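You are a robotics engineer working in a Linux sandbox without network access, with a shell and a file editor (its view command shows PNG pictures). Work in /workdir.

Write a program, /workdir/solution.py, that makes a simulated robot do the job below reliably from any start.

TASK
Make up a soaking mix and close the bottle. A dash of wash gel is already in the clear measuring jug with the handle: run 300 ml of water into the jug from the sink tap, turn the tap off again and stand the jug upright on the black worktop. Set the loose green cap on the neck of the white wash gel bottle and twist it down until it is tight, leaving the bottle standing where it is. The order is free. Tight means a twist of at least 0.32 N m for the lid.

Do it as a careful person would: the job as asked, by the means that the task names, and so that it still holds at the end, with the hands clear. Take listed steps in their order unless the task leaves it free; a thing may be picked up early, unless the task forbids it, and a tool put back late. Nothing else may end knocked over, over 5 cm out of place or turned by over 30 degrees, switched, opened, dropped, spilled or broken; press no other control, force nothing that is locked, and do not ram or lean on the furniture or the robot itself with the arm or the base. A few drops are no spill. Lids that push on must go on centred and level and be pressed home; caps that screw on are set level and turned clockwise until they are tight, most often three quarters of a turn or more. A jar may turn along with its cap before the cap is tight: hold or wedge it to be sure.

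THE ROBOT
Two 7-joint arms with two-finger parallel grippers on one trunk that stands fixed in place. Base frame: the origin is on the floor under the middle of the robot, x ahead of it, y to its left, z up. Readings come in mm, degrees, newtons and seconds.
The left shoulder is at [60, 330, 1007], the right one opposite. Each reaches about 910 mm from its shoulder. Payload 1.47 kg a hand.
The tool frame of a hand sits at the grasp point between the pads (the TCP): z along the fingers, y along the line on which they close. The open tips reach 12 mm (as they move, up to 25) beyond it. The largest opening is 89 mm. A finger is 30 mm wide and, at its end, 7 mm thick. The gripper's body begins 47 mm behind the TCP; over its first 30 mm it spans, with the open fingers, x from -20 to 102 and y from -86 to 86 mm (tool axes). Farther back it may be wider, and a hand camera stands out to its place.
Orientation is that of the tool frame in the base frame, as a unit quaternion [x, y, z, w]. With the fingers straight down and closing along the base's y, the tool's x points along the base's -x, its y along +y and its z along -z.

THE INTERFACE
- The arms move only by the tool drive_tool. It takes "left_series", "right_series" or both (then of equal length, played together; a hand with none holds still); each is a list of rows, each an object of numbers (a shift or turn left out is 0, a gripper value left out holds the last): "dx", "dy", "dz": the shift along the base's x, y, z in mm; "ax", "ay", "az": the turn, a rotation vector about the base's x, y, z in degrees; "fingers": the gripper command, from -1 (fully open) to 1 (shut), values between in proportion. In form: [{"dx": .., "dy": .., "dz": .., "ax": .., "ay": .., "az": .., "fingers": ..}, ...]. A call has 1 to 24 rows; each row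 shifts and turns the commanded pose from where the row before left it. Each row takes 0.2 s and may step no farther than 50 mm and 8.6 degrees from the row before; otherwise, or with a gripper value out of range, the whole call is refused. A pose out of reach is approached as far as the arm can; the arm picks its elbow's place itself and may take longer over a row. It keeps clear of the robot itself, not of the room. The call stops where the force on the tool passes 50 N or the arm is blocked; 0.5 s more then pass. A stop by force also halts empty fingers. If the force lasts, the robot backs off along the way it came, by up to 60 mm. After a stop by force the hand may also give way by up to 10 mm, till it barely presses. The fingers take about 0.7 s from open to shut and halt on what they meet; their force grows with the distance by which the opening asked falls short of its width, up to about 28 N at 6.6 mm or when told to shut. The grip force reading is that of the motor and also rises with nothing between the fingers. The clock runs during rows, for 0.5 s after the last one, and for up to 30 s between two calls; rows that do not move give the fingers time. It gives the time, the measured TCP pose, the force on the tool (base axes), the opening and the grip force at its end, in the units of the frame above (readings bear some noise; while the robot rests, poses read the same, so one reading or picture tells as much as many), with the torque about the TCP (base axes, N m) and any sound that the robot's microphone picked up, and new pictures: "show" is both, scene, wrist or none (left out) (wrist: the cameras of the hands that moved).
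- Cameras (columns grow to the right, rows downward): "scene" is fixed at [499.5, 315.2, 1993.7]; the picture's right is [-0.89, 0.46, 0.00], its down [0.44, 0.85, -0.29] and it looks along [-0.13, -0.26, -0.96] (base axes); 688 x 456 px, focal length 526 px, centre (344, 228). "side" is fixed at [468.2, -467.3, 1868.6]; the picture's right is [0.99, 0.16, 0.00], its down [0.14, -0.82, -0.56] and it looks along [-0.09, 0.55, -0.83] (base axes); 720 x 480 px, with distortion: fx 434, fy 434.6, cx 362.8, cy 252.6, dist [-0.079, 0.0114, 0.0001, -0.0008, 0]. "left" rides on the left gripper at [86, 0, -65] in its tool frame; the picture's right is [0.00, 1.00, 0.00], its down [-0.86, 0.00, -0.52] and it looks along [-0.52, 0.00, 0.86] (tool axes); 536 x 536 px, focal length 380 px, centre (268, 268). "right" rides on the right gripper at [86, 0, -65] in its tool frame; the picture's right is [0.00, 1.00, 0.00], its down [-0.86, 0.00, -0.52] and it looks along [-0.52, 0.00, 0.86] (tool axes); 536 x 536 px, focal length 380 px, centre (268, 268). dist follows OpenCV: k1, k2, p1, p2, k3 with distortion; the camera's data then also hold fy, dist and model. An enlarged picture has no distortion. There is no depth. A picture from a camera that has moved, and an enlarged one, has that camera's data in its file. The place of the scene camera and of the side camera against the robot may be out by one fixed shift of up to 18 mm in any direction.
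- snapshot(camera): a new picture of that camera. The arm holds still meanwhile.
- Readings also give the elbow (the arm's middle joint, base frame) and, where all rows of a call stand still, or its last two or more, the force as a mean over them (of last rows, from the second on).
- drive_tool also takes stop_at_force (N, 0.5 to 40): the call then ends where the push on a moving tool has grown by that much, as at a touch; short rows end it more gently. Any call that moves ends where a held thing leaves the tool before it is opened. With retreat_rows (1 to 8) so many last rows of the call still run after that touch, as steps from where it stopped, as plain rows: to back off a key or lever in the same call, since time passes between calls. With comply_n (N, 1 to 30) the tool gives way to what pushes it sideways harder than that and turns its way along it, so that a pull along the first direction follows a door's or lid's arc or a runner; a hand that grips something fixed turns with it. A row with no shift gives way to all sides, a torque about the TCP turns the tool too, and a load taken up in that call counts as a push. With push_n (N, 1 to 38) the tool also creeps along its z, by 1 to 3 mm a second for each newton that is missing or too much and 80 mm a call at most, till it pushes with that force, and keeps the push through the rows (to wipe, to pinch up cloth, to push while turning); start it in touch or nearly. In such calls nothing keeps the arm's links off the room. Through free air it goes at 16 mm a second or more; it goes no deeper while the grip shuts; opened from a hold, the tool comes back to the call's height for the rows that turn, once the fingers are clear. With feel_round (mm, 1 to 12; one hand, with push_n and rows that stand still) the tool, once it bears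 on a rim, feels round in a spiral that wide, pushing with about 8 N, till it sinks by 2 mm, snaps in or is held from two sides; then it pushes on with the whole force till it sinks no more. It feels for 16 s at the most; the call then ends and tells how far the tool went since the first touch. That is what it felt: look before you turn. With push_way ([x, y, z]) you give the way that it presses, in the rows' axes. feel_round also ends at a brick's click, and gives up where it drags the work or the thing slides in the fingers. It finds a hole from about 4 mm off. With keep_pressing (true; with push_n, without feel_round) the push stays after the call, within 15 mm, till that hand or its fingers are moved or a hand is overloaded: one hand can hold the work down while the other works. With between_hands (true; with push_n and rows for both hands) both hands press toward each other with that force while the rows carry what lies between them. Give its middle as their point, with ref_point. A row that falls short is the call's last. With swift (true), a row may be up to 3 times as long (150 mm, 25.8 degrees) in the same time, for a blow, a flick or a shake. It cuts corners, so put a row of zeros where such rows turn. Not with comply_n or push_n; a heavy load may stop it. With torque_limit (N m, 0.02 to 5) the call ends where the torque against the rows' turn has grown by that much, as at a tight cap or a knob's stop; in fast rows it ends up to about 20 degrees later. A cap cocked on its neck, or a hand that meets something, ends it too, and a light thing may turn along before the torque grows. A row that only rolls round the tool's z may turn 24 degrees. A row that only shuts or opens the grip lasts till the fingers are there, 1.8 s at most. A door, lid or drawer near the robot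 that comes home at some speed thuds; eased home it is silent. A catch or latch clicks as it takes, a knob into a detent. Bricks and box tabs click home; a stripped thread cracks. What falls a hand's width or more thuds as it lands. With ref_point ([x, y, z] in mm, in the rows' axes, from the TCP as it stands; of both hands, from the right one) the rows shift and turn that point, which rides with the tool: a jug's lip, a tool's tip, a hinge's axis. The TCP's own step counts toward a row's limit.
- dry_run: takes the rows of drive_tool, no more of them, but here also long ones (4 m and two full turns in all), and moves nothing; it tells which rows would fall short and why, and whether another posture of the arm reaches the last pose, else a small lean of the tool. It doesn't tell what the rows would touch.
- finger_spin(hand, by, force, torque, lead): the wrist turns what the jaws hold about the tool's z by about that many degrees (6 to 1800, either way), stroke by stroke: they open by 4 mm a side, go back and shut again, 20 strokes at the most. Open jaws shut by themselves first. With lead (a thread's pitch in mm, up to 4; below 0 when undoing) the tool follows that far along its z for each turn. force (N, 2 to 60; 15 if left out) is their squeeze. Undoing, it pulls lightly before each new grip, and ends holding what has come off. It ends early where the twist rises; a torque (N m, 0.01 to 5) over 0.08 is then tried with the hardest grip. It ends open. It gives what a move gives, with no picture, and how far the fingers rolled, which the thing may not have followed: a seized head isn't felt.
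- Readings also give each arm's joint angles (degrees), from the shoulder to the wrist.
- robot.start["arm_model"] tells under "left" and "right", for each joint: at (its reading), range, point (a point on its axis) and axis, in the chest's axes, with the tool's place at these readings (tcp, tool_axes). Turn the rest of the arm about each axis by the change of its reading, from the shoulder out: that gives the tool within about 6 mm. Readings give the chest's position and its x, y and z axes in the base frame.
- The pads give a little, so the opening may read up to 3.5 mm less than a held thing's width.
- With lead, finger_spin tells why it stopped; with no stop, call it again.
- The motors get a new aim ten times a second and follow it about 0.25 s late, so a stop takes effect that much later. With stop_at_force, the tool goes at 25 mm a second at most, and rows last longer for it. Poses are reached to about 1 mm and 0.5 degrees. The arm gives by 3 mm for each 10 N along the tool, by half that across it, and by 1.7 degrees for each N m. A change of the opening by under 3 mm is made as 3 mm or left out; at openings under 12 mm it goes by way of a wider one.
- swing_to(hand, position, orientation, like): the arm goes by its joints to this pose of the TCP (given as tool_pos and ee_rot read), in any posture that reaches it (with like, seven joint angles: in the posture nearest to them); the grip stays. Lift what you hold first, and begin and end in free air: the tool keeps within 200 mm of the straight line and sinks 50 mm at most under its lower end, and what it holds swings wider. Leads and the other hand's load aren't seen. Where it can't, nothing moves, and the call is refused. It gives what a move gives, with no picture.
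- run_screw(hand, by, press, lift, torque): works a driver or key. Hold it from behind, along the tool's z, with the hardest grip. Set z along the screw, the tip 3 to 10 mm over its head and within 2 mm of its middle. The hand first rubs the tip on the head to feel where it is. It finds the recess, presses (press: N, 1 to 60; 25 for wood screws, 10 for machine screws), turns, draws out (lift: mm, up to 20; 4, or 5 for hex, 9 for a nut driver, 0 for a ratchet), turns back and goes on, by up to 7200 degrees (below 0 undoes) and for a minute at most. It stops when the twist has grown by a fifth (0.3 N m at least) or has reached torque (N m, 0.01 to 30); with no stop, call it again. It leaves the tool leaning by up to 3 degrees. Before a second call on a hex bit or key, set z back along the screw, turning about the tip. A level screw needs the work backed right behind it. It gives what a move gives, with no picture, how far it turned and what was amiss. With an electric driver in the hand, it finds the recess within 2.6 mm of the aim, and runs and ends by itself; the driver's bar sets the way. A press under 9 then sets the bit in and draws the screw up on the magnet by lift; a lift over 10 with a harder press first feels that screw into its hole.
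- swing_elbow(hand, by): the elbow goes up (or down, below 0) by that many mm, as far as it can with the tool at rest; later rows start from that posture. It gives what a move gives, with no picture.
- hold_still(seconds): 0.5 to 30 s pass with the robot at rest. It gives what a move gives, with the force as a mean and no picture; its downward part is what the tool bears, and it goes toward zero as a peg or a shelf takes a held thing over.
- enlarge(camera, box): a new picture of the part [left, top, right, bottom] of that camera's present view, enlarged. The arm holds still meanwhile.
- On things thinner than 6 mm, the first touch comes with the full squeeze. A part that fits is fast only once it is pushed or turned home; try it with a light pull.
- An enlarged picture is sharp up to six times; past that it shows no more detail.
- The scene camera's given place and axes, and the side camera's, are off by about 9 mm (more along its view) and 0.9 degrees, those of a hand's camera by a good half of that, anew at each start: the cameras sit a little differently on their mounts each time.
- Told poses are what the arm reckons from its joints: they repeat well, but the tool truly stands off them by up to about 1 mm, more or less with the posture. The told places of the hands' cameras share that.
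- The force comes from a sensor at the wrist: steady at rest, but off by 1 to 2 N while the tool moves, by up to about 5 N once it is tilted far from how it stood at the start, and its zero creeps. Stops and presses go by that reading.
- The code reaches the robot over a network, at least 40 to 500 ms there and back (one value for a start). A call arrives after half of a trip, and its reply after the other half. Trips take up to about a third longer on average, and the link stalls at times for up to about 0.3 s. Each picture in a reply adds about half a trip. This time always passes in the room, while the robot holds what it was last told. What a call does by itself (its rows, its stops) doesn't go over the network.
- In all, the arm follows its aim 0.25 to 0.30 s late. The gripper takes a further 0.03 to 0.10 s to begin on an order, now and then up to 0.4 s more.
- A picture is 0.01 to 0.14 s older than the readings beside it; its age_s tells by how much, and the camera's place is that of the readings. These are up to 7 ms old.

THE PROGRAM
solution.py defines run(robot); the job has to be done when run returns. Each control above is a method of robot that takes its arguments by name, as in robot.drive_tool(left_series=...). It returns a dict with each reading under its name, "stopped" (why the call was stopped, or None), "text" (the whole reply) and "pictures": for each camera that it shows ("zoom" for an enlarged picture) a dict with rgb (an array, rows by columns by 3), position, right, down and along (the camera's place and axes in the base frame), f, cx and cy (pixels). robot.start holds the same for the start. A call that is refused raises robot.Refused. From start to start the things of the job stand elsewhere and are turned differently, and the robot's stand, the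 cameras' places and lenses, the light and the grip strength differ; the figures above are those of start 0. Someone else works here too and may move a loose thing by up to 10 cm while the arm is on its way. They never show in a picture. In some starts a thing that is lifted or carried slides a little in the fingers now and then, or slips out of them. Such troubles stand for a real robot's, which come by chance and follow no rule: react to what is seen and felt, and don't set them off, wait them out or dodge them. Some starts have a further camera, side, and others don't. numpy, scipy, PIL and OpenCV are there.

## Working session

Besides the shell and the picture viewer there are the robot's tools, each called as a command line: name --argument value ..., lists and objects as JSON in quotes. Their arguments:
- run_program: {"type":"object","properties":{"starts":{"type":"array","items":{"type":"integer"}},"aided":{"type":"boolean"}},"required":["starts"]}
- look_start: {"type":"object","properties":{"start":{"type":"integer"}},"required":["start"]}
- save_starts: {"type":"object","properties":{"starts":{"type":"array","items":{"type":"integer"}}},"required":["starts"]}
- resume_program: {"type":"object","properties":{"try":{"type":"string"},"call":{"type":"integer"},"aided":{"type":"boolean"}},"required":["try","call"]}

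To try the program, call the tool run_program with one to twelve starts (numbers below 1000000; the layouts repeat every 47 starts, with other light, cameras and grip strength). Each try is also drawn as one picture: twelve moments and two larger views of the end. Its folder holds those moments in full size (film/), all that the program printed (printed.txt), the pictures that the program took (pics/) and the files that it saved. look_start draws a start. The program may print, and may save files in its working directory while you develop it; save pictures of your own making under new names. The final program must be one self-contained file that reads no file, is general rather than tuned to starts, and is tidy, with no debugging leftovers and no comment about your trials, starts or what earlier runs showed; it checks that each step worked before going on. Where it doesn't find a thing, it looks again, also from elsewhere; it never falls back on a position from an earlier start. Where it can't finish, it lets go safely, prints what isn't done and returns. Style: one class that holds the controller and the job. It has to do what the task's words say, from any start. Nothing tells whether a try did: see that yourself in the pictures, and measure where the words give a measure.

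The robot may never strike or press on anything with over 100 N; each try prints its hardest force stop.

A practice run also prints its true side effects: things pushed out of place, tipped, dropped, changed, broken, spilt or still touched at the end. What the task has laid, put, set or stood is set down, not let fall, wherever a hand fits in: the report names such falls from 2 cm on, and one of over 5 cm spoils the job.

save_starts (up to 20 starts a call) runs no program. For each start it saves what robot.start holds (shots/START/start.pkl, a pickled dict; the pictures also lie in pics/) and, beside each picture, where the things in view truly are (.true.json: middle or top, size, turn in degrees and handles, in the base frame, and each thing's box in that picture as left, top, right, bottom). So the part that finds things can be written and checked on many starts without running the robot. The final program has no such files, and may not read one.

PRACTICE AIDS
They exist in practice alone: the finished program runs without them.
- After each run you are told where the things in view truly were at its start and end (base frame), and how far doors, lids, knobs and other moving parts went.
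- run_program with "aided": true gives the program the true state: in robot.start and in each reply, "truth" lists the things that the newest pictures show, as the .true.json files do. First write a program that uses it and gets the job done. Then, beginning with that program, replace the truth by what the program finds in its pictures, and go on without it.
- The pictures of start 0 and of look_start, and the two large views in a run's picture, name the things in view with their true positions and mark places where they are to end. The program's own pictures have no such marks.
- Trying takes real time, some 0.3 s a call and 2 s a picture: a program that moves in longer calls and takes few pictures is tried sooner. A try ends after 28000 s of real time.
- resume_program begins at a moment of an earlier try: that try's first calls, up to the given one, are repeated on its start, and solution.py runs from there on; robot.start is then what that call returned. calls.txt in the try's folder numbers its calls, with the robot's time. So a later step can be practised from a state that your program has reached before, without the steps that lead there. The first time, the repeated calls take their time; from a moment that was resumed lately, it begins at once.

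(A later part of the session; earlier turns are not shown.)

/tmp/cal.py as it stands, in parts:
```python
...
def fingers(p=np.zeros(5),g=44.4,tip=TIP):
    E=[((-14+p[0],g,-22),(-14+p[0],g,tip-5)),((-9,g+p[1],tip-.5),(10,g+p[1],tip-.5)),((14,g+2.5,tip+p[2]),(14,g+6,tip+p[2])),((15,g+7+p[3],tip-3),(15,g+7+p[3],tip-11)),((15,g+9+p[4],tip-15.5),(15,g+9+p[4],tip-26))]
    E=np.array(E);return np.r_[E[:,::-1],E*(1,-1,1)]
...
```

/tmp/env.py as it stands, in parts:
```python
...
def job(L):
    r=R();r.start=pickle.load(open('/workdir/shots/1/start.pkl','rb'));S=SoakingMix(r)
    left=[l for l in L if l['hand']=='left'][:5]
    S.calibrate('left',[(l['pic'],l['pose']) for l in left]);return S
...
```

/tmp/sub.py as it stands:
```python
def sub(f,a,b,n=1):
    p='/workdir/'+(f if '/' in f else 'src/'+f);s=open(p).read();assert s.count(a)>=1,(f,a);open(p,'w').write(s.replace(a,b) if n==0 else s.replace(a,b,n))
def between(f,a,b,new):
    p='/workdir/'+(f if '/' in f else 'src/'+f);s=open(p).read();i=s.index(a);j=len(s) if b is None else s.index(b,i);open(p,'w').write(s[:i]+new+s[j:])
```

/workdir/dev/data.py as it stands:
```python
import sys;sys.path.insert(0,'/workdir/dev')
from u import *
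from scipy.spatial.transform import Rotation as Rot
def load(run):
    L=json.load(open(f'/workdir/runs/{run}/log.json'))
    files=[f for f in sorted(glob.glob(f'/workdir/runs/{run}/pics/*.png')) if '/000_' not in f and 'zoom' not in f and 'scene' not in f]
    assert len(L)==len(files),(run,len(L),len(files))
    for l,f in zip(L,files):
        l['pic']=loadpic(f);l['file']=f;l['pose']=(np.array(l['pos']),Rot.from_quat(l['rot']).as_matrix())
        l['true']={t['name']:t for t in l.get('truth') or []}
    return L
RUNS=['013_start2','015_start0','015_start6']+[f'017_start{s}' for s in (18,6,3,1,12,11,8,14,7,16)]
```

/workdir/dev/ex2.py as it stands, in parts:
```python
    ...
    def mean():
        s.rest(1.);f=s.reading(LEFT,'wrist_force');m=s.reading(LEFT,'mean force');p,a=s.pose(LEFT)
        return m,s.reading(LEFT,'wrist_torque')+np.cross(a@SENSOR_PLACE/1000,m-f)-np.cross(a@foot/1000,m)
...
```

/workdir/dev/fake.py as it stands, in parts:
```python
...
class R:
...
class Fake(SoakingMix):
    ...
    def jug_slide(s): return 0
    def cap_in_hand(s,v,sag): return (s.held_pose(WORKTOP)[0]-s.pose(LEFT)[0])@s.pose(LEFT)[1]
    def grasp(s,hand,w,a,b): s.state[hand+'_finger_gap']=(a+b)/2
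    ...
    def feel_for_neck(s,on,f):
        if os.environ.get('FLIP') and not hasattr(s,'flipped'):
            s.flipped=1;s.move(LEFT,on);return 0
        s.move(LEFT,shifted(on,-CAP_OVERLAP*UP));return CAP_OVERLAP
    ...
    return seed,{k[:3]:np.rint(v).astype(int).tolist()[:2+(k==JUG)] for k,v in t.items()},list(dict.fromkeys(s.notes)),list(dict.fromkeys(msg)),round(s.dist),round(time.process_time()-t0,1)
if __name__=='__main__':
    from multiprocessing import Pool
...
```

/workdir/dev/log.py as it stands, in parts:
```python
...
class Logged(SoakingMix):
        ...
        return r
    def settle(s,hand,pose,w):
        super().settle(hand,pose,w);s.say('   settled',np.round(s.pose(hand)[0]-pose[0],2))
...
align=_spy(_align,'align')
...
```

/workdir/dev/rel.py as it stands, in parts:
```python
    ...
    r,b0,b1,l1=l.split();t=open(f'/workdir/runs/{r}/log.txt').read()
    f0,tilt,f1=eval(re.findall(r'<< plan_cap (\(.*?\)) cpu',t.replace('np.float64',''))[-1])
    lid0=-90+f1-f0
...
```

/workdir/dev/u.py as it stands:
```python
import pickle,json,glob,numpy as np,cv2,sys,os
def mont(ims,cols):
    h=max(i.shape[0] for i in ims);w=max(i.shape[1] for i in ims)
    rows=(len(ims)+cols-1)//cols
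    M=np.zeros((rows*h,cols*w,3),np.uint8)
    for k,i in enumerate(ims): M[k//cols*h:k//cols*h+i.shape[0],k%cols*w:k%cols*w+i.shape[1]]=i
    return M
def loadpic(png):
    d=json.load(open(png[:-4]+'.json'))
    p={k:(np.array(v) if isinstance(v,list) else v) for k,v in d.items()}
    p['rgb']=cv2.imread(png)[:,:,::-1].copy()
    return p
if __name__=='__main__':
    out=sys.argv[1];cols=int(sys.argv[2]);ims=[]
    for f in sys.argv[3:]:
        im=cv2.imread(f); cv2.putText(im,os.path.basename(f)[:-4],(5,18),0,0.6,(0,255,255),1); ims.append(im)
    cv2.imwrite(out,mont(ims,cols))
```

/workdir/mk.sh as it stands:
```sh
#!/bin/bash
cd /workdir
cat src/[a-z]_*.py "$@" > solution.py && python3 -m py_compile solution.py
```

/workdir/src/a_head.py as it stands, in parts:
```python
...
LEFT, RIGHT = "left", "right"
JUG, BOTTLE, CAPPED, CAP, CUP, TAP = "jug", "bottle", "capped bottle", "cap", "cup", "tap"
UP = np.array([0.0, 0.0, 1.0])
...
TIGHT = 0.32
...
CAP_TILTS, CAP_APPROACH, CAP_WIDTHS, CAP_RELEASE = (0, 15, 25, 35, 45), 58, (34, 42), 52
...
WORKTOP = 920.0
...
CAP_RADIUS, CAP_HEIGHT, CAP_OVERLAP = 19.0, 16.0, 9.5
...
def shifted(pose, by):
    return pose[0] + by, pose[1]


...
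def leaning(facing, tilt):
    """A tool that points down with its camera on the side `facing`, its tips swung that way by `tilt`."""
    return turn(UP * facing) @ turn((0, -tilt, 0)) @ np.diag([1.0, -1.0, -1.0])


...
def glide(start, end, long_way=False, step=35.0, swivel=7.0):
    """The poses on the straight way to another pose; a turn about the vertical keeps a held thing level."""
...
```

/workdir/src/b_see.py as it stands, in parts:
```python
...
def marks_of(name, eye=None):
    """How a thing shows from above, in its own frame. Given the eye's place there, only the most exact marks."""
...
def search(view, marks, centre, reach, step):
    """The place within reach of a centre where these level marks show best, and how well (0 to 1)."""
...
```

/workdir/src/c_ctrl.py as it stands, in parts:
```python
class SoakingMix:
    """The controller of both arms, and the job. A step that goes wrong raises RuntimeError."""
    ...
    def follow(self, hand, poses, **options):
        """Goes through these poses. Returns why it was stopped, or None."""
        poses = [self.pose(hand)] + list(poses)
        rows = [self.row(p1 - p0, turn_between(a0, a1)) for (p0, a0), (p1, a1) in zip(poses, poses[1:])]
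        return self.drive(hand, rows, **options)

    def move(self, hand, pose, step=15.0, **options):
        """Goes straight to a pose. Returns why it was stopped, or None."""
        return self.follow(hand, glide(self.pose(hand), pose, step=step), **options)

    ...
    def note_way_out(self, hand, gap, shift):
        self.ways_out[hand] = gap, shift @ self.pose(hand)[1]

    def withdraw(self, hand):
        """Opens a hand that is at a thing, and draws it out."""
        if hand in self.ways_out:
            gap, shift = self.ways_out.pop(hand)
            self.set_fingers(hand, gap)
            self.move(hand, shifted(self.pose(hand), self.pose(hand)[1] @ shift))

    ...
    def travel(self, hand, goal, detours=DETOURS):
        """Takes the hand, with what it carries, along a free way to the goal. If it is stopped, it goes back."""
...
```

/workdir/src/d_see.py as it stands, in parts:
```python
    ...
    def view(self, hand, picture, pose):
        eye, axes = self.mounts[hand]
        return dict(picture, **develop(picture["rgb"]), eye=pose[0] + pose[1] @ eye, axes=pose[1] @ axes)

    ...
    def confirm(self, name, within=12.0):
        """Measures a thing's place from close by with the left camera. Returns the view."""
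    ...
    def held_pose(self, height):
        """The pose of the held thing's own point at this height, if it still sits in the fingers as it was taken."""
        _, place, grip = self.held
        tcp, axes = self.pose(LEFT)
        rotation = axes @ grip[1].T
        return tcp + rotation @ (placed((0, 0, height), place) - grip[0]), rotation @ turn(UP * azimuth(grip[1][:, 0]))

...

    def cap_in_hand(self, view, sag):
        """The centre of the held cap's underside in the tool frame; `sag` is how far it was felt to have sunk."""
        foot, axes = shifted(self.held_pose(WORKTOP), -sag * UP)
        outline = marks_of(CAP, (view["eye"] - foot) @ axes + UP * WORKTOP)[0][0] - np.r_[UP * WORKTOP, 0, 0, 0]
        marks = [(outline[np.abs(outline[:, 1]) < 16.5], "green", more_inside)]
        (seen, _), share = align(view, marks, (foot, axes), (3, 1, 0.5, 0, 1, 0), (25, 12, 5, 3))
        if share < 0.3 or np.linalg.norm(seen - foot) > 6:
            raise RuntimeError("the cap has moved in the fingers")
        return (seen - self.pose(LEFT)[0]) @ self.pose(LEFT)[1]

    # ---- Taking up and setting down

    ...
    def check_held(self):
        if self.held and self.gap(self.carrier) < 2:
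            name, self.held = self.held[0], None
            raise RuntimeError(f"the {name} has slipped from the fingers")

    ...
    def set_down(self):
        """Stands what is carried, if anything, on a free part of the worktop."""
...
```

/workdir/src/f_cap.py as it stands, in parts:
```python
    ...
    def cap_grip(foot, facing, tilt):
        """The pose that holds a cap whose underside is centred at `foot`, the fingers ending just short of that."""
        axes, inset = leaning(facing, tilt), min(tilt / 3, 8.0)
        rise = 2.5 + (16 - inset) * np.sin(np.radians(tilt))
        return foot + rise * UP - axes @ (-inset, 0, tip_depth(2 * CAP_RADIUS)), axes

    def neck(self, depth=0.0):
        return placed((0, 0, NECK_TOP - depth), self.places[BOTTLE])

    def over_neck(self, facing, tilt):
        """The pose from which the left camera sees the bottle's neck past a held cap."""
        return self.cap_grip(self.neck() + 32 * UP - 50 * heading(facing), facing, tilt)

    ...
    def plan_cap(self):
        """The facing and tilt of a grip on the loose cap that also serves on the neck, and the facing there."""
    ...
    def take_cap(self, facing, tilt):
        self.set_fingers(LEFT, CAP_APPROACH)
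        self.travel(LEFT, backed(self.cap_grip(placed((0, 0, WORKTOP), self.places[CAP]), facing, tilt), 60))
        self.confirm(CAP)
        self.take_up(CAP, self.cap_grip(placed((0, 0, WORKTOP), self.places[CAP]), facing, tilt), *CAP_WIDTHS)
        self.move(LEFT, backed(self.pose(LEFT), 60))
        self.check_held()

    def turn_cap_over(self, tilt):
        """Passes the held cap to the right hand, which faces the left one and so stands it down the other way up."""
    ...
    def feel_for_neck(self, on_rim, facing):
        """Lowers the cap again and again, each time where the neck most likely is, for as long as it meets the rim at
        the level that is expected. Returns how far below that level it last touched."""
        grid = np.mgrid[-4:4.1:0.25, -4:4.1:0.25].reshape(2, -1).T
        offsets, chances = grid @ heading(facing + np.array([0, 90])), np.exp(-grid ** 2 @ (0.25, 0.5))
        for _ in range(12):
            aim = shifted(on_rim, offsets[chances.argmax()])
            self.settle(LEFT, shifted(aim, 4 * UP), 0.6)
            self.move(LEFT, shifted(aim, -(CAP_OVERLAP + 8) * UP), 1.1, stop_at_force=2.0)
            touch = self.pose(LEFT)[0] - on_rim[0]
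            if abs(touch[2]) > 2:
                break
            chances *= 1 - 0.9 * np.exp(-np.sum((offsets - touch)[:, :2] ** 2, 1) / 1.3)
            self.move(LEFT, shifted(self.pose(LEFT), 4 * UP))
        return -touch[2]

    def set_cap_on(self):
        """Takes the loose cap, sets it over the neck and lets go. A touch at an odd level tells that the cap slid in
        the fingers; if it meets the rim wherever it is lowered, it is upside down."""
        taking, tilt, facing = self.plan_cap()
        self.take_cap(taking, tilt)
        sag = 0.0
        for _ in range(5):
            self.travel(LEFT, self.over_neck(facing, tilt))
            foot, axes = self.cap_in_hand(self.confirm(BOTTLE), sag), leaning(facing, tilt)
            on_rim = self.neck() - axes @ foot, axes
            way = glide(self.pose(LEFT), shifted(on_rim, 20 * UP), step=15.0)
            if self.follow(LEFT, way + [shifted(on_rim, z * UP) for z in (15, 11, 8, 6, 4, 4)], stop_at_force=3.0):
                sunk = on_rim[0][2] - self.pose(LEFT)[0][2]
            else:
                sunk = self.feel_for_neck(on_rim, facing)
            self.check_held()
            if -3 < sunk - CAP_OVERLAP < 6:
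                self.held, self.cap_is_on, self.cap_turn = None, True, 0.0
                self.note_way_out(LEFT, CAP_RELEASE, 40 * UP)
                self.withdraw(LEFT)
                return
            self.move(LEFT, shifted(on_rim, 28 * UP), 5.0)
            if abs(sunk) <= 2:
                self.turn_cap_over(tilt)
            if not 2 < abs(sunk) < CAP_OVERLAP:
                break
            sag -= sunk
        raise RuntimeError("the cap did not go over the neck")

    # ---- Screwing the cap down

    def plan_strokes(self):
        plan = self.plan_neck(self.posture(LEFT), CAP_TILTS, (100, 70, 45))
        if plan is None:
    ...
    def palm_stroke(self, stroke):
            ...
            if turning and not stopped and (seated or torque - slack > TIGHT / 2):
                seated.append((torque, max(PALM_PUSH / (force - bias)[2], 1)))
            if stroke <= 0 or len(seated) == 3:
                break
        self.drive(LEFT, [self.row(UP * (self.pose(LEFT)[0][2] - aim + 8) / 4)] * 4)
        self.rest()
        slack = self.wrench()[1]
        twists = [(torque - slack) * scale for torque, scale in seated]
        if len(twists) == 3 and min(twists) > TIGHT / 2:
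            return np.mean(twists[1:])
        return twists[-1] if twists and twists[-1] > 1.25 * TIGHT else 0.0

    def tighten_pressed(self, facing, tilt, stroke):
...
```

View /tmp/a.png

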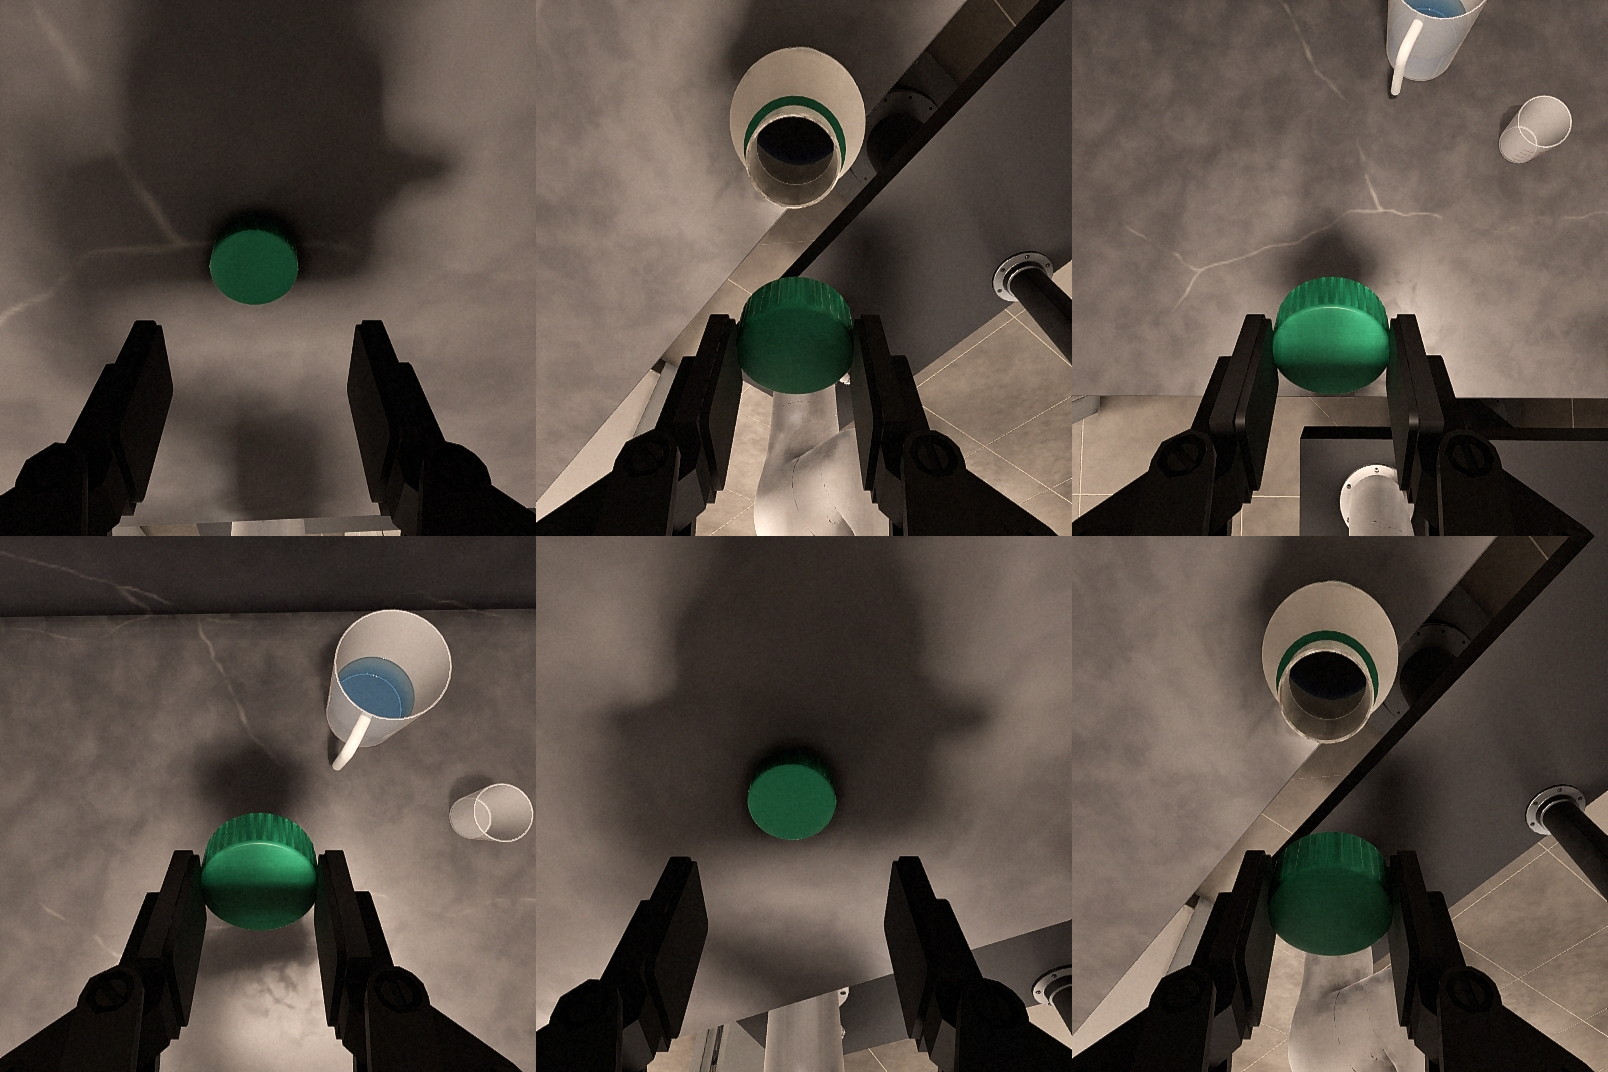

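```bash
cd /workdir && cat /tmp/env.py; grep -h -A3 ">> cap_in_hand" runs/0[23]*/log.txt | grep align | sort | awk '{print}' | awk -F'[][]' '{split($2,a," "); if (a[1]>1.8||a[1]<-1.8||a[2]>1||a[2]<-1) print}' ; grep -l "cap has moved\|has slipped" runs/*/log.txt
```

```text
import sys,pickle;sys.path.insert(0,'/workdir/dev')
from data import load,mont
import glob
exec(''.join(open(f).read() for f in sorted(glob.glob('/workdir/src/[a-z]_*.py'))))
class R: pass
def job(L):
    r=R();r.start=pickle.load(open('/workdir/shots/1/start.pkl','rb'));S=SoakingMix(r)
    left=[l for l in L if l['hand']=='left'][:5]
    S.calibrate('left',[(l['pic'],l['pose']) for l in left]);return S
def proj(v,P):
    c=(P-v['eye'])@v['axes'];return c[...,:2]/c[...,2:]*v['f']+(v['cx']-.5,v['cy']-.5)
def crop(v,centre,half=40,k=5,outl=()):
    u=np.rint(proj(v,np.array(centre,float))).astype(int)
    im=cv2.copyMakeBorder(v['rgb'][:,:,::-1].copy(),400,400,400,400,0)[u[1]-half+400:u[1]+half+400,u[0]-half+400:u[0]+half+400]
    im=cv2.resize(im,None,fx=k,fy=k,interpolation=cv2.INTER_CUBIC)
    for o,c in outl:
        for p in (proj(v,o[:,:3])-u+half+.5)*k: cv2.circle(im,tuple(np.rint(p).astype(int).tolist()),1,c,-1)
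    return im
     align [ 4.1 -4.5 -0.1] 0.37
     align [-0.4  1.1 -0. ] 0.69
     align [-0.9 -1.4  0.1] 0.82
     align [-1.  -1.4  0.1] 0.81
     align [-2.4 -0.1  0.4] 0.75
     align [-2.7 -1.5 -0.1] 0.50
     align [-3.  -1.5 -0.2] 0.59
     align [-3.3 -1.7 -0.1] 0.62
     align [-3.9 -2.1  0.3] 0.71
     align [-5.  -0.6  0.6] 0.63
     align [-6.4 -3.3  0.2] 0.60
runs/022_start6/log.txt
runs/028_start66/log.txt
runs/037_start152/log.txt
```

```bash
cd /workdir && cat dev/data.py | head -30; cat > /tmp/caphand.py <<'E'
exec(open('/tmp/env.py').read())
import re
def cases():
    for f in sorted(glob.glob('/workdir/runs/0[23]*/log.txt')):
        run=f.split('/')[-2]
        if int(run[:3])<28 or int(run[:3]) in(31,32,35): continue
        lines=open(f).read().replace('np.float64','').split('\n');pic=None
        for i,l in enumerate(lines):
            if l.startswith('   PIC'): pic=int(l.split()[1])
            if l.startswith('<< plan_cap'): tilt=eval(re.search(r'\(.*\)',l)[0])[1]
            if l.startswith('>> cap_in_hand'):
                feel=next((x.split()[2][:5] for x in lines[i:i+40] if x.startswith('<< feel_for')),'-')
                yield run,pic,tilt,lines[i+1].strip()+' '+lines[i+2][15:55],feel
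if __name__=='__main__':
  data=[]
  for run,pic,tilt,old,feel in cases():
    try: L=load(run);S=job(L)
    except Exception as e: print(run,'skip',repr(e)[:60]);continue
    l=L[pic];v=S.view('left',l['pic'],l['pose'])
    data.append((run,pic,tilt,old,feel,{k:v[k] for k in('green','level','eye','axes','f','cx','cy')},l['pose']))
  pickle.dump(data,open('/tmp/caphand.pkl','wb'));print(len(data))
E
OMP_NUM_THREADS=1 python3 /tmp/caphand.py
```

```text
import sys;sys.path.insert(0,'/workdir/dev')
from u import *
from scipy.spatial.transform import Rotation as Rot
def load(run):
    L=json.load(open(f'/workdir/runs/{run}/log.json'))
    files=[f for f in sorted(glob.glob(f'/workdir/runs/{run}/pics/*.png')) if '/000_' not in f and 'zoom' not in f and 'scene' not in f]
    assert len(L)==len(files),(run,len(L),len(files))
    for l,f in zip(L,files):
        l['pic']=loadpic(f);l['file']=f;l['pose']=(np.array(l['pos']),Rot.from_quat(l['rot']).as_matrix())
        l['true']={t['name']:t for t in l.get('truth') or []}
    return L
RUNS=['013_start2','015_start0','015_start6']+[f'017_start{s}' for s in (18,6,3,1,12,11,8,14,7,16)]
65
```

```bash
cd /workdir && cat > /tmp/caphand2.py <<'E'
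exec(open('/tmp/env.py').read())
data=pickle.load(open('/tmp/caphand.pkl','rb'))
def fit(v,foot,axes,free,reaches):
    outline=marks_of(CAP,(v['eye']-foot)@axes+UP*WORKTOP)[0][0]-np.r_[UP*WORKTOP,0,0,0]
    marks=[(outline[np.abs(outline[:,1])<16.5],'green',more_inside)]
    (seen,_),share=align(v,marks,(foot,axes),free,reaches);return seen,share
for run,pic,tilt,old,feel,v,pose in data:
    g=SoakingMix.cap_grip(np.zeros(3),0,tilt);rot=pose[1]@g[1].T
    foot=pose[0]+rot@(-g[0]);axes=rot
    best=max((fit(v,foot+s*UP,axes,(5,.5,5,0,1,0),(25,12,5,3,3)) for s in(0,-6)),key=lambda r:r[1])
    a=fit(v,foot,axes,(5,.5,5,0,1,0),(40,25,12,5,3,3))
    t=fit(v,foot,axes,(3,1,.5,0,1,0),(25,12,5,3))
    print(run,pic,'t',tilt,'tight',np.round((t[0]-foot)@axes,1),'%.2f'%t[1],'loose',np.round((a[0]-foot)@axes,1),'%.2f'%a[1],'two',np.round((best[0]-foot)@axes,1),'%.2f'%best[1],'feel',feel)
E
OMP_NUM_THREADS=1 python3 /tmp/caphand2.py
```

```text
028_start4 42 t 0 tight [ 1.1 -0.  -0.2] 0.75 loose [ 0.3 -0.  -1.1] 0.76 two [-0.1 -0.  -1.4] 0.76 feel 9.327
028_start47 43 t 0 tight [ 0.  -0.1 -0.2] 0.67 loose [-0.7 -0.1 -0.9] 0.71 two [-0.7 -0.1 -0.9] 0.71 feel 9.741
028_start48 57 t 0 tight [-0.4 -0.  -0.2] 0.73 loose [-1.1 -0.1 -0.8] 0.74 two [-1.3 -0.1 -0.9] 0.75 feel 9.827
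028_start49 43 t 45 tight [ 0.5 -0.  -0.1] 0.86 loose [ 0.6 -0.  -0.9] 0.87 two [ 0.6  0.  -1.5] 0.87 feel 9.753
028_start50 48 t 15 tight [-0.  -0.  -0.3] 0.45 loose [-1.8  0.  -3.2] 0.56 two [-2.1  0.  -3.7] 0.57 feel 10.01
028_start53 45 t 25 tight [ 0.2  0.1 -0.1] 0.66 loose [-0.1  0.1 -0.8] 0.68 two [-0.4  0.1 -1.4] 0.69 feel 9.242
028_start54 44 t 0 tight [-0.5  0.  -0.1] 0.74 loose [-1.2 -0.  -0.9] 0.76 two [-1.6 -0.  -1.2] 0.77 feel 9.785
028_start57 42 t 15 tight [-0.2  0.1 -0.3] 0.62 loose [-1.4  0.  -2.1] 0.69 two [-1.7  0.  -2.6] 0.71 feel 9.814
028_start62 43 t 0 tight [-0.6  0.  -0.1] 0.73 loose [-0.9  0.  -0.3] 0.74 two [-1.2 -0.  -0.6] 0.74 feel 9.689
028_start63 43 t 45 tight [0.6 0.1 0. ] 0.77 loose [0.6 0.1 0. ] 0.77 two [ 0.6  0.1 -0.6] 0.80 feel 9.786
028_start64 38 t 0 tight [ 0.4  0.2 -0.1] 0.67 loose [ 0.1  0.2 -0.4] 0.67 two [-0.3  0.1 -0.7] 0.68 feel 9.520
028_start66 55 t 0 tight [-0.2 -0.1 -0. ] 0.73 loose [-0.2 -0.1 -0. ] 0.73 two [-0.6 -0.1 -0.3] 0.73 feel -
028_start66 61 t 0 tight [-0.3 -0.1 -0.1] 0.71 loose [-0.8 -0.1 -0.5] 0.72 two [-1.1 -0.2 -0.8] 0.72 feel -
028_start66 76 t 0 tight [-0.2 -0.1 -0.1] 0.71 loose [-0.9 -0.1 -0.8] 0.73 two [-1.2 -0.1 -1.1] 0.74 feel -
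028_start66 82 t 0 tight [ 0.2  0.  -0.2] 0.72 loose [-0.8 -0.1 -1.2] 0.74 two [-1.1 -0.1 -1.5] 0.75 feel -
033_start100 23 t 15 tight [-0.2 -0.  -0.1] 0.54 loose [-0.9 -0.  -1.2] 0.57 two [-1.2 -0.  -1.6] 0.58 feel 9.731
033_start101 24 t 0 tight [ 0.3  0.1 -0.2] 0.72 loose [-1.1 -0.  -1.6] 0.75 two [-1.3 -0.  -1.9] 0.76 feel 9.410
033_start102 24 t 15 tight [ 0.1 -0.  -0.2] 0.63 loose [-0.8 -0.  -1.5] 0.66 two [-1.  -0.  -1.9] 0.68 feel 9.665
033_start103 24 t 0 tight [-1.3  0.1  0. ] 0.73 loose [-1.2  0.1  0.1] 0.73 two [-1.5  0.1 -0.2] 0.74 feel 13.01
033_start103 35 t 0 tight [-3.   0.3  0.5] 0.73 loose [-0.9  0.1  2.6] 0.69 two [-1.2  0.1  2.3] 0.70 feel 2.964
033_start103 36 t 0 tight [-3.   0.2  0.5] 0.76 loose [-0.9  0.1  2.6] 0.69 two [-1.1  0.1  2.3] 0.70 feel 9.808
033_start104 24 t 15 tight [ 0.2  0.2 -0.4] 0.61 loose [-1.2  0.2 -2.6] 0.67 two [-1.5  0.2 -3. ] 0.68 feel 9.907
033_start105 23 t 0 tight [-0.5 -0.1  0. ] 0.79 loose [-0.4 -0.   0.2] 0.78 two [-0.6 -0.  -0.1] 0.79 feel 9.637
033_start94 24 t 0 tight [ 1.  -0.1 -0.3] 0.67 loose [-0.5 -0.  -1.8] 0.71 two [-0.9 -0.  -2.2] 0.72 feel 10.21
033_start95 23 t 0 tight [-0.8  0.  -0.3] 0.64 loose [-2.2 -0.  -1.6] 0.68 two [-2.5 -0.  -1.9] 0.69 feel 9.481
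033_start96 24 t 45 tight [ 0.2 -0.  -0. ] 0.85 loose [ 0.2 -0.  -0.1] 0.85 two [ 0.1 -0.  -0.6] 0.85 feel 9.305
033_start97 24 t 15 tight [ 0.1  0.  -0.2] 0.63 loose [-0.7 -0.  -1.3] 0.66 two [-0.9 -0.  -1.6] 0.67 feel 9.491
033_start98 23 t 0 tight [ 0.2  0.1 -0.2] 0.69 loose [-0.5  0.1 -0.9] 0.70 two [-0.8  0.1 -1.2] 0.70 feel 9.694
033_start99 24 t 0 tight [ 0.2 -0.1 -0.1] 0.71 loose [-0.4 -0.1 -0.7] 0.74 two [-0.8 -0.  -1.1] 0.74 feel 9.224
034_start106 24 t 15 tight [ 0.8 -0.  -0.1] 0.53 loose [ 0.1 -0.  -1.2] 0.55 two [-0.1 -0.  -1.6] 0.58 feel 9.932
034_start107 23 t 0 tight [-0.5  0.  -0.2] 0.73 loose [-1.2  0.  -0.9] 0.75 two [-1.5  0.  -1.1] 0.75 feel 9.567
034_start108 24 t 15 tight [-0.4  0.  -0.2] 0.52 loose [-1.6 -0.  -2.2] 0.58 two [-1.9 -0.1 -2.6] 0.59 feel 9.583
034_start109 28 t 0 tight [-0.7  0.1 -0.1] 0.69 loose [-0.9  0.1 -0.3] 0.71 two [-1.3  0.1 -0.6] 0.72 feel 9.620
034_start110 24 t 45 tight [ 0.6 -0.  -0. ] 0.75 loose [ 0.6  0.  -0.3] 0.78 two [ 0.6  0.  -0.4] 0.78 feel 9.360
034_start111 24 t 0 tight [-1.5  0.1 -0.1] 0.62 loose [-2.   0.  -0.6] 0.63 two [-2.4  0.  -0.9] 0.63 feel 9.659
034_start112 24 t 25 tight [ 0.4  0.1 -0.2] 0.67 loose [-0.1  0.1 -1.2] 0.69 two [-0.3  0.1 -1.5] 0.70 feel 9.757
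034_start113 23 t 0 tight [-0.  -0.1 -0.1] 0.72 loose [-0.2 -0.1 -0.2] 0.73 two [-0.5 -0.1 -0.5] 0.73 feel 9.486
034_start141 29 t 0 tight [ 0.1 -0.1 -0.2] 0.69 loose [-0.6 -0.1 -0.9] 0.71 two [-0.9 -0.1 -1.2] 0.72 feel 9.545
034_start142 24 t 0 tight [-0.5 -0.1 -0.1] 0.73 loose [-1.2 -0.1 -0.8] 0.75 two [-1.5 -0.1 -1.1] 0.75 feel 9.825
034_start143 23 t 45 tight [ 0.7  0.1 -0. ] 0.83 loose [ 0.7  0.1 -0. ] 0.83 two [ 0.7  0.1 -0.8] 0.85 feel 10.28
034_start144 24 t 15 tight [-0.1  0.1 -0.2] 0.56 loose [-1.2 -0.  -2. ] 0.61 two [-1.4 -0.  -2.4] 0.63 feel 9.709
036_start20 24 t 25 tight [ 1.   0.  -0.1] 0.65 loose [ 0.6  0.1 -1.2] 0.66 two [ 0.4  0.1 -1.6] 0.67 feel 9.431
036_start21 23 t 15 tight [ 0.5  0.1 -0.4] 0.52 loose [-0.8 -0.1 -2.3] 0.59 two [-1.  -0.1 -2.5] 0.60 feel 9.902
036_start22 23 t 25 tight [ 0.7  0.1 -0. ] 0.56 loose [ 0.7  0.1 -0.3] 0.56 two [ 0.4  0.1 -0.8] 0.57 feel 9.393
036_start23 23 t 0 tight [ 0.2 -0.  -0.2] 0.68 loose [-0.6 -0.  -0.9] 0.70 two [-0.6 -0.  -0.9] 0.72 feel 9.658
036_start24 24 t 0 tight [-0.9  0.  -0.1] 0.73 loose [-1.5  0.  -0.7] 0.74 two [-1.8 -0.  -1. ] 0.74 feel 9.591
036_start25 23 t 0 tight [-1.2 -0.1  0. ] 0.66 loose [-1.4 -0.  -0.2] 0.66 two [-1.7 -0.  -0.4] 0.66 feel 9.674
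036_start26 24 t 0 tight [ 0.1 -0.2 -0.2] 0.71 loose [-0.7 -0.2 -1. ] 0.73 two [-0.9 -0.2 -1.2] 0.74 feel 9.571
036_start27 23 t 0 tight [-0.   0.  -0.2] 0.72 loose [-1.1 -0.  -1.3] 0.73 two [-1.4 -0.  -1.5] 0.74 feel 9.914
036_start28 25 t 0 tight [-0.9 -0.  -0.2] 0.62 loose [-2.   0.1 -1.2] 0.65 two [-2.4  0.  -1.6] 0.66 feel 9.533
036_start29 24 t 15 tight [ 0.7 -0.  -0.1] 0.75 loose [ 0.3 -0.  -0.8] 0.76 two [ 0.1 -0.  -1.1] 0.77 feel 9.609
036_start30 25 t 0 tight [-0.1 -0.  -0.1] 0.65 loose [-0.5 -0.1 -0.5] 0.66 two [-0.7 -0.1 -0.7] 0.67 feel 9.838
037_start112 24 t 25 tight [ 0.6  0.  -0.2] 0.68 loose [ 0.1  0.1 -1.1] 0.71 two [-0.1  0.1 -1.4] 0.72 feel 9.699
037_start116 23 t 25 tight [ 0.5  0.1 -0.1] 0.59 loose [ 0.3 -0.  -0.8] 0.60 two [ 0.1  0.  -1.4] 0.61 feel 9.763
037_start142 24 t 0 tight [ 0.5 -0.2 -0.3] 0.72 loose [-0.8 -0.1 -1.5] 0.75 two [-1.1 -0.2 -1.8] 0.75 feel 9.850
037_start144 24 t 15 tight [ 0.4  0.  -0.2] 0.58 loose [-0.6  0.  -2. ] 0.62 two [-0.9  0.  -2.4] 0.64 feel 9.647
037_start147 23 t 15 tight [-1.  -0.1 -0.2] 0.59 loose [-1.8 -0.1 -1.4] 0.62 two [-2.1 -0.1 -1.8] 0.64 feel 12.27
037_start152 23 t 0 tight [ 7.4 -0.  -0.1] 0.36 loose [ 1.6 -0.1 -9.9] 0.74 two [  1.3  -0.1 -10.3] 0.76 feel -
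037_start152 31 t 0 tight [ 1.3 -0.  -0.2] 0.77 loose [ 0.6 -0.  -0.8] 0.78 two [ 0.4 -0.  -1.1] 0.79 feel 9.580
037_start153 24 t 15 tight [ 0.5 -0.1 -0.3] 0.55 loose [-0.8 -0.  -2.4] 0.60 two [-1.1 -0.  -2.9] 0.61 feel 9.594
037_start159 23 t 25 tight [ 1.4  0.1 -0.1] 0.61 loose [ 1.1  0.1 -1. ] 0.63 two [ 0.9  0.1 -1.4] 0.64 feel 9.858
037_start163 23 t 25 tight [ 0.9  0.1 -0.1] 0.57 loose [ 0.6  0.1 -0.8] 0.58 two [ 0.4  0.1 -1.5] 0.60 feel 9.675
037_start206 23 t 25 tight [0.4 0.1 0. ] 0.59 loose [0.5 0.1 0.1] 0.58 two [ 0.3  0.1 -0.4] 0.60 feel 9.902
037_start22 24 t 25 tight [ 0.1  0.1 -0.1] 0.57 loose [-0.4  0.1 -1.3] 0.59 two [-0.6  0.1 -1.9] 0.60 feel 9.408
037_start69 24 t 25 tight [ 1.2  0.1 -0.2] 0.58 loose [ 0.6  0.1 -1.6] 0.62 two [ 0.4  0.  -2. ] 0.63 feel 9.994
```

```bash
cd /workdir && python3 - <<'E'
exec(open('/tmp/sub.py').read())
s=open('src/d_see.py').read()
a=s.index('    def cap_in_hand(');b=s.index('    # ---- Taking up and setting down')
s=s[:a]+'''    def note_slide(self, rise):
        """Records that the held thing sits this much higher in the fingers."""
        name, place, grip = self.held
        self.held = name, place, shifted(grip, -rise * UP)

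    def cap_in_hand(self, view):
        """The centre of the held cap's underside in the tool frame, or None. Its height shows only roughly, and a
        little too low, so the view corrects that only after a clear slide."""
        for leeway in (5, 0.5):
            foot, axes = self.held_pose(WORKTOP)
            outline = marks_of(CAP, (view["eye"] - foot) @ axes + UP * WORKTOP)[0][0] - np.r_[UP * WORKTOP, 0, 0, 0]
            marks = [(outline[np.abs(outline[:, 1]) < 16.5], "green", more_inside)]
            (seen, _), share = align(view, marks, (foot, axes), (4, 0.5, leeway, 0, 1, 0), (40, 25, 12, 5, 3, 3))
            if share < 0.3 or np.linalg.norm(seen - foot) > 13:
                return None
            rise = seen[2] - foot[2] + 1
            if abs(rise) > 3:
                self.note_slide(rise)
        return (seen - self.pose(LEFT)[0]) @ self.pose(LEFT)[1]

'''+s[b:]
open('src/d_see.py','w').write(s)

s=open('src/f_cap.py').read()
a=s.index('    def set_cap_on(');b=s.index('    # ---- Screwing the cap down')
s=s[:a]+'''    def set_cap_on(self):
        """Takes the loose cap, sets it over the neck and lets go. A touch at an odd level tells that the cap slid in
        the fingers; if it keeps meeting the rim wherever it is lowered, it is upside down."""
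        taking, tilt, facing = self.plan_cap()
        self.take_cap(taking, tilt)
        searches = 0
        for _ in range(5):
            self.travel(LEFT, self.over_neck(facing, tilt))
            foot, axes = self.cap_in_hand(self.confirm(BOTTLE)), leaning(facing, tilt)
            if foot is None:
                break
            on_rim = self.neck() - axes @ foot, axes
            way = glide(self.pose(LEFT), shifted(on_rim, 20 * UP), step=15.0)
            if self.follow(LEFT, way + [shifted(on_rim, z * UP) for z in (15, 11, 8, 6, 4, 4)], stop_at_force=3.0):
                self.check_held()
                sunk = on_rim[0][2] - self.pose(LEFT)[0][2]
            else:
                sunk = self.feel_for_neck(on_rim, facing)
            if -3 < sunk - CAP_OVERLAP < 6:
                self.held, self.cap_is_on, self.cap_turn = None, True, 0.0
                self.note_way_out(LEFT, CAP_RELEASE, 40 * UP)
                self.withdraw(LEFT)
                return
            self.move(LEFT, shifted(on_rim, 28 * UP), 5.0)
            self.note_slide(np.clip(sunk, -8, 8))
            searches += abs(sunk) <= 2
            if searches == 2:
                self.turn_cap_over(tilt)
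                break
        self.set_down()
        raise RuntimeError("the cap did not go over the neck")

'''+s[b:]
open('src/f_cap.py','w').write(s)
sub('src/f_cap.py','''            touch = self.pose(LEFT)[0] - on_rim[0]
''','''            self.check_held()
            touch = self.pose(LEFT)[0] - on_rim[0]
''')
sub('src/f_cap.py','''        if len(twists) == 3 and min(twists) > TIGHT / 2:
            return np.mean(twists[1:])
        return twists[-1] if twists and twists[-1] > 1.25 * TIGHT else 0.0
''','''        twist = max(twists, default=0.0)
        return twist if twist > 1.25 * TIGHT or len(twists) == 3 and min(twists) > TIGHT / 2 else 0.0
''')
sub('dev/fake.py','def cap_in_hand(s,v,sag)','def cap_in_hand(s,v)')
sub('dev/fake.py','''if os.environ.get('FLIP') and not hasattr(s,'flipped'):
            s.flipped=1;''','''if os.environ.get('FLIP') and 'flipped' not in s.notes:
            ''')
E
cat > /tmp/caphand3.py <<'E'
exec(open('/tmp/env.py').read())
data=pickle.load(open('/tmp/caphand.pkl','rb'))
r=R();r.start=pickle.load(open('/workdir/shots/1/start.pkl','rb'));S=SoakingMix(r);out=[]
for run,pic,tilt,old,feel,v,pose in data:
    S.state=dict(S.state,left_tool_pos=pose[0],left_ee_rot=Rotation.from_matrix(pose[1]).as_quat())
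    S.held=CAP,np.zeros(3),S.cap_grip(WORKTOP*UP,0,tilt);f0,ax=S.held_pose(WORKTOP)
    f=S.cap_in_hand(v);d=(pose[0]+pose[1]@f-f0)@ax;out.append(d)
    if np.abs(d).max()>1.3: print(run,pic,np.round(d,1),feel)
print(np.median(out,0),np.std(out,0))
E
OMP_NUM_THREADS=1 python3 /tmp/caphand3.py; awk 'length>120{print FILENAME": "FNR}' src/*.py; FLIP="(470,80,1310),(-45,-45)" OMP_NUM_THREADS=1 python3 dev/fake.py 0 8;  OMP_NUM_THREADS=1 python3 dev/fake.py 0 8
```

```text
033_start103 35 [0.  0.  3.5] 2.964
033_start103 36 [-0.  -0.   3.5] 9.808
034_start111 24 [-1.5  0.1 -0.1] 9.659
037_start152 23 [ 2.2 -0.1 -9.2] -
037_start159 23 [ 1.4  0.  -0.1] 9.858
[ 0.14853483 -0.00351395 -0.14550578] [0.68115442 0.0714278  1.29563153]
[('jug t40', 8), ('flipped', 8), ('held', 5), ('cap t25', 3), ('cap t0', 3), ('turn t0 s100', 3), ('cap t15', 3), ('turn t25 s70', 2), ('palm t22 s49', 2), ('turn t15 s100', 2), ('cap t45', 1), ('palm t12 s84', 1), ('turn t25 s45', 1)]
dist [ 784.8  987.  1285.1 1500. ] cpu [ 3.3   7.73 10.6 ]
[('jug t40', 8), ('held', 5), ('cap t25', 3), ('turn t0 s100', 3), ('turn t25 s70', 2), ('palm t22 s49', 2), ('cap t0', 2), ('turn t15 s100', 2), ('cap t15', 2), ('cap t45', 1), ('palm t12 s84', 1), ('turn t25 s45', 1)]
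dist [ 784.8  987.  1285.1 1500. ] cpu [2.55 6.11 8.7 ]
```

```bash
cd /workdir && sed -i 's/^    def settle(s,hand,pose,w):/    def note_slide(s,r):\n        s.say("   note_slide %.1f"%r);super().note_slide(r)\n&/' dev/log.py && ./mk.sh dev/log.py
```

```text
(no output)
```

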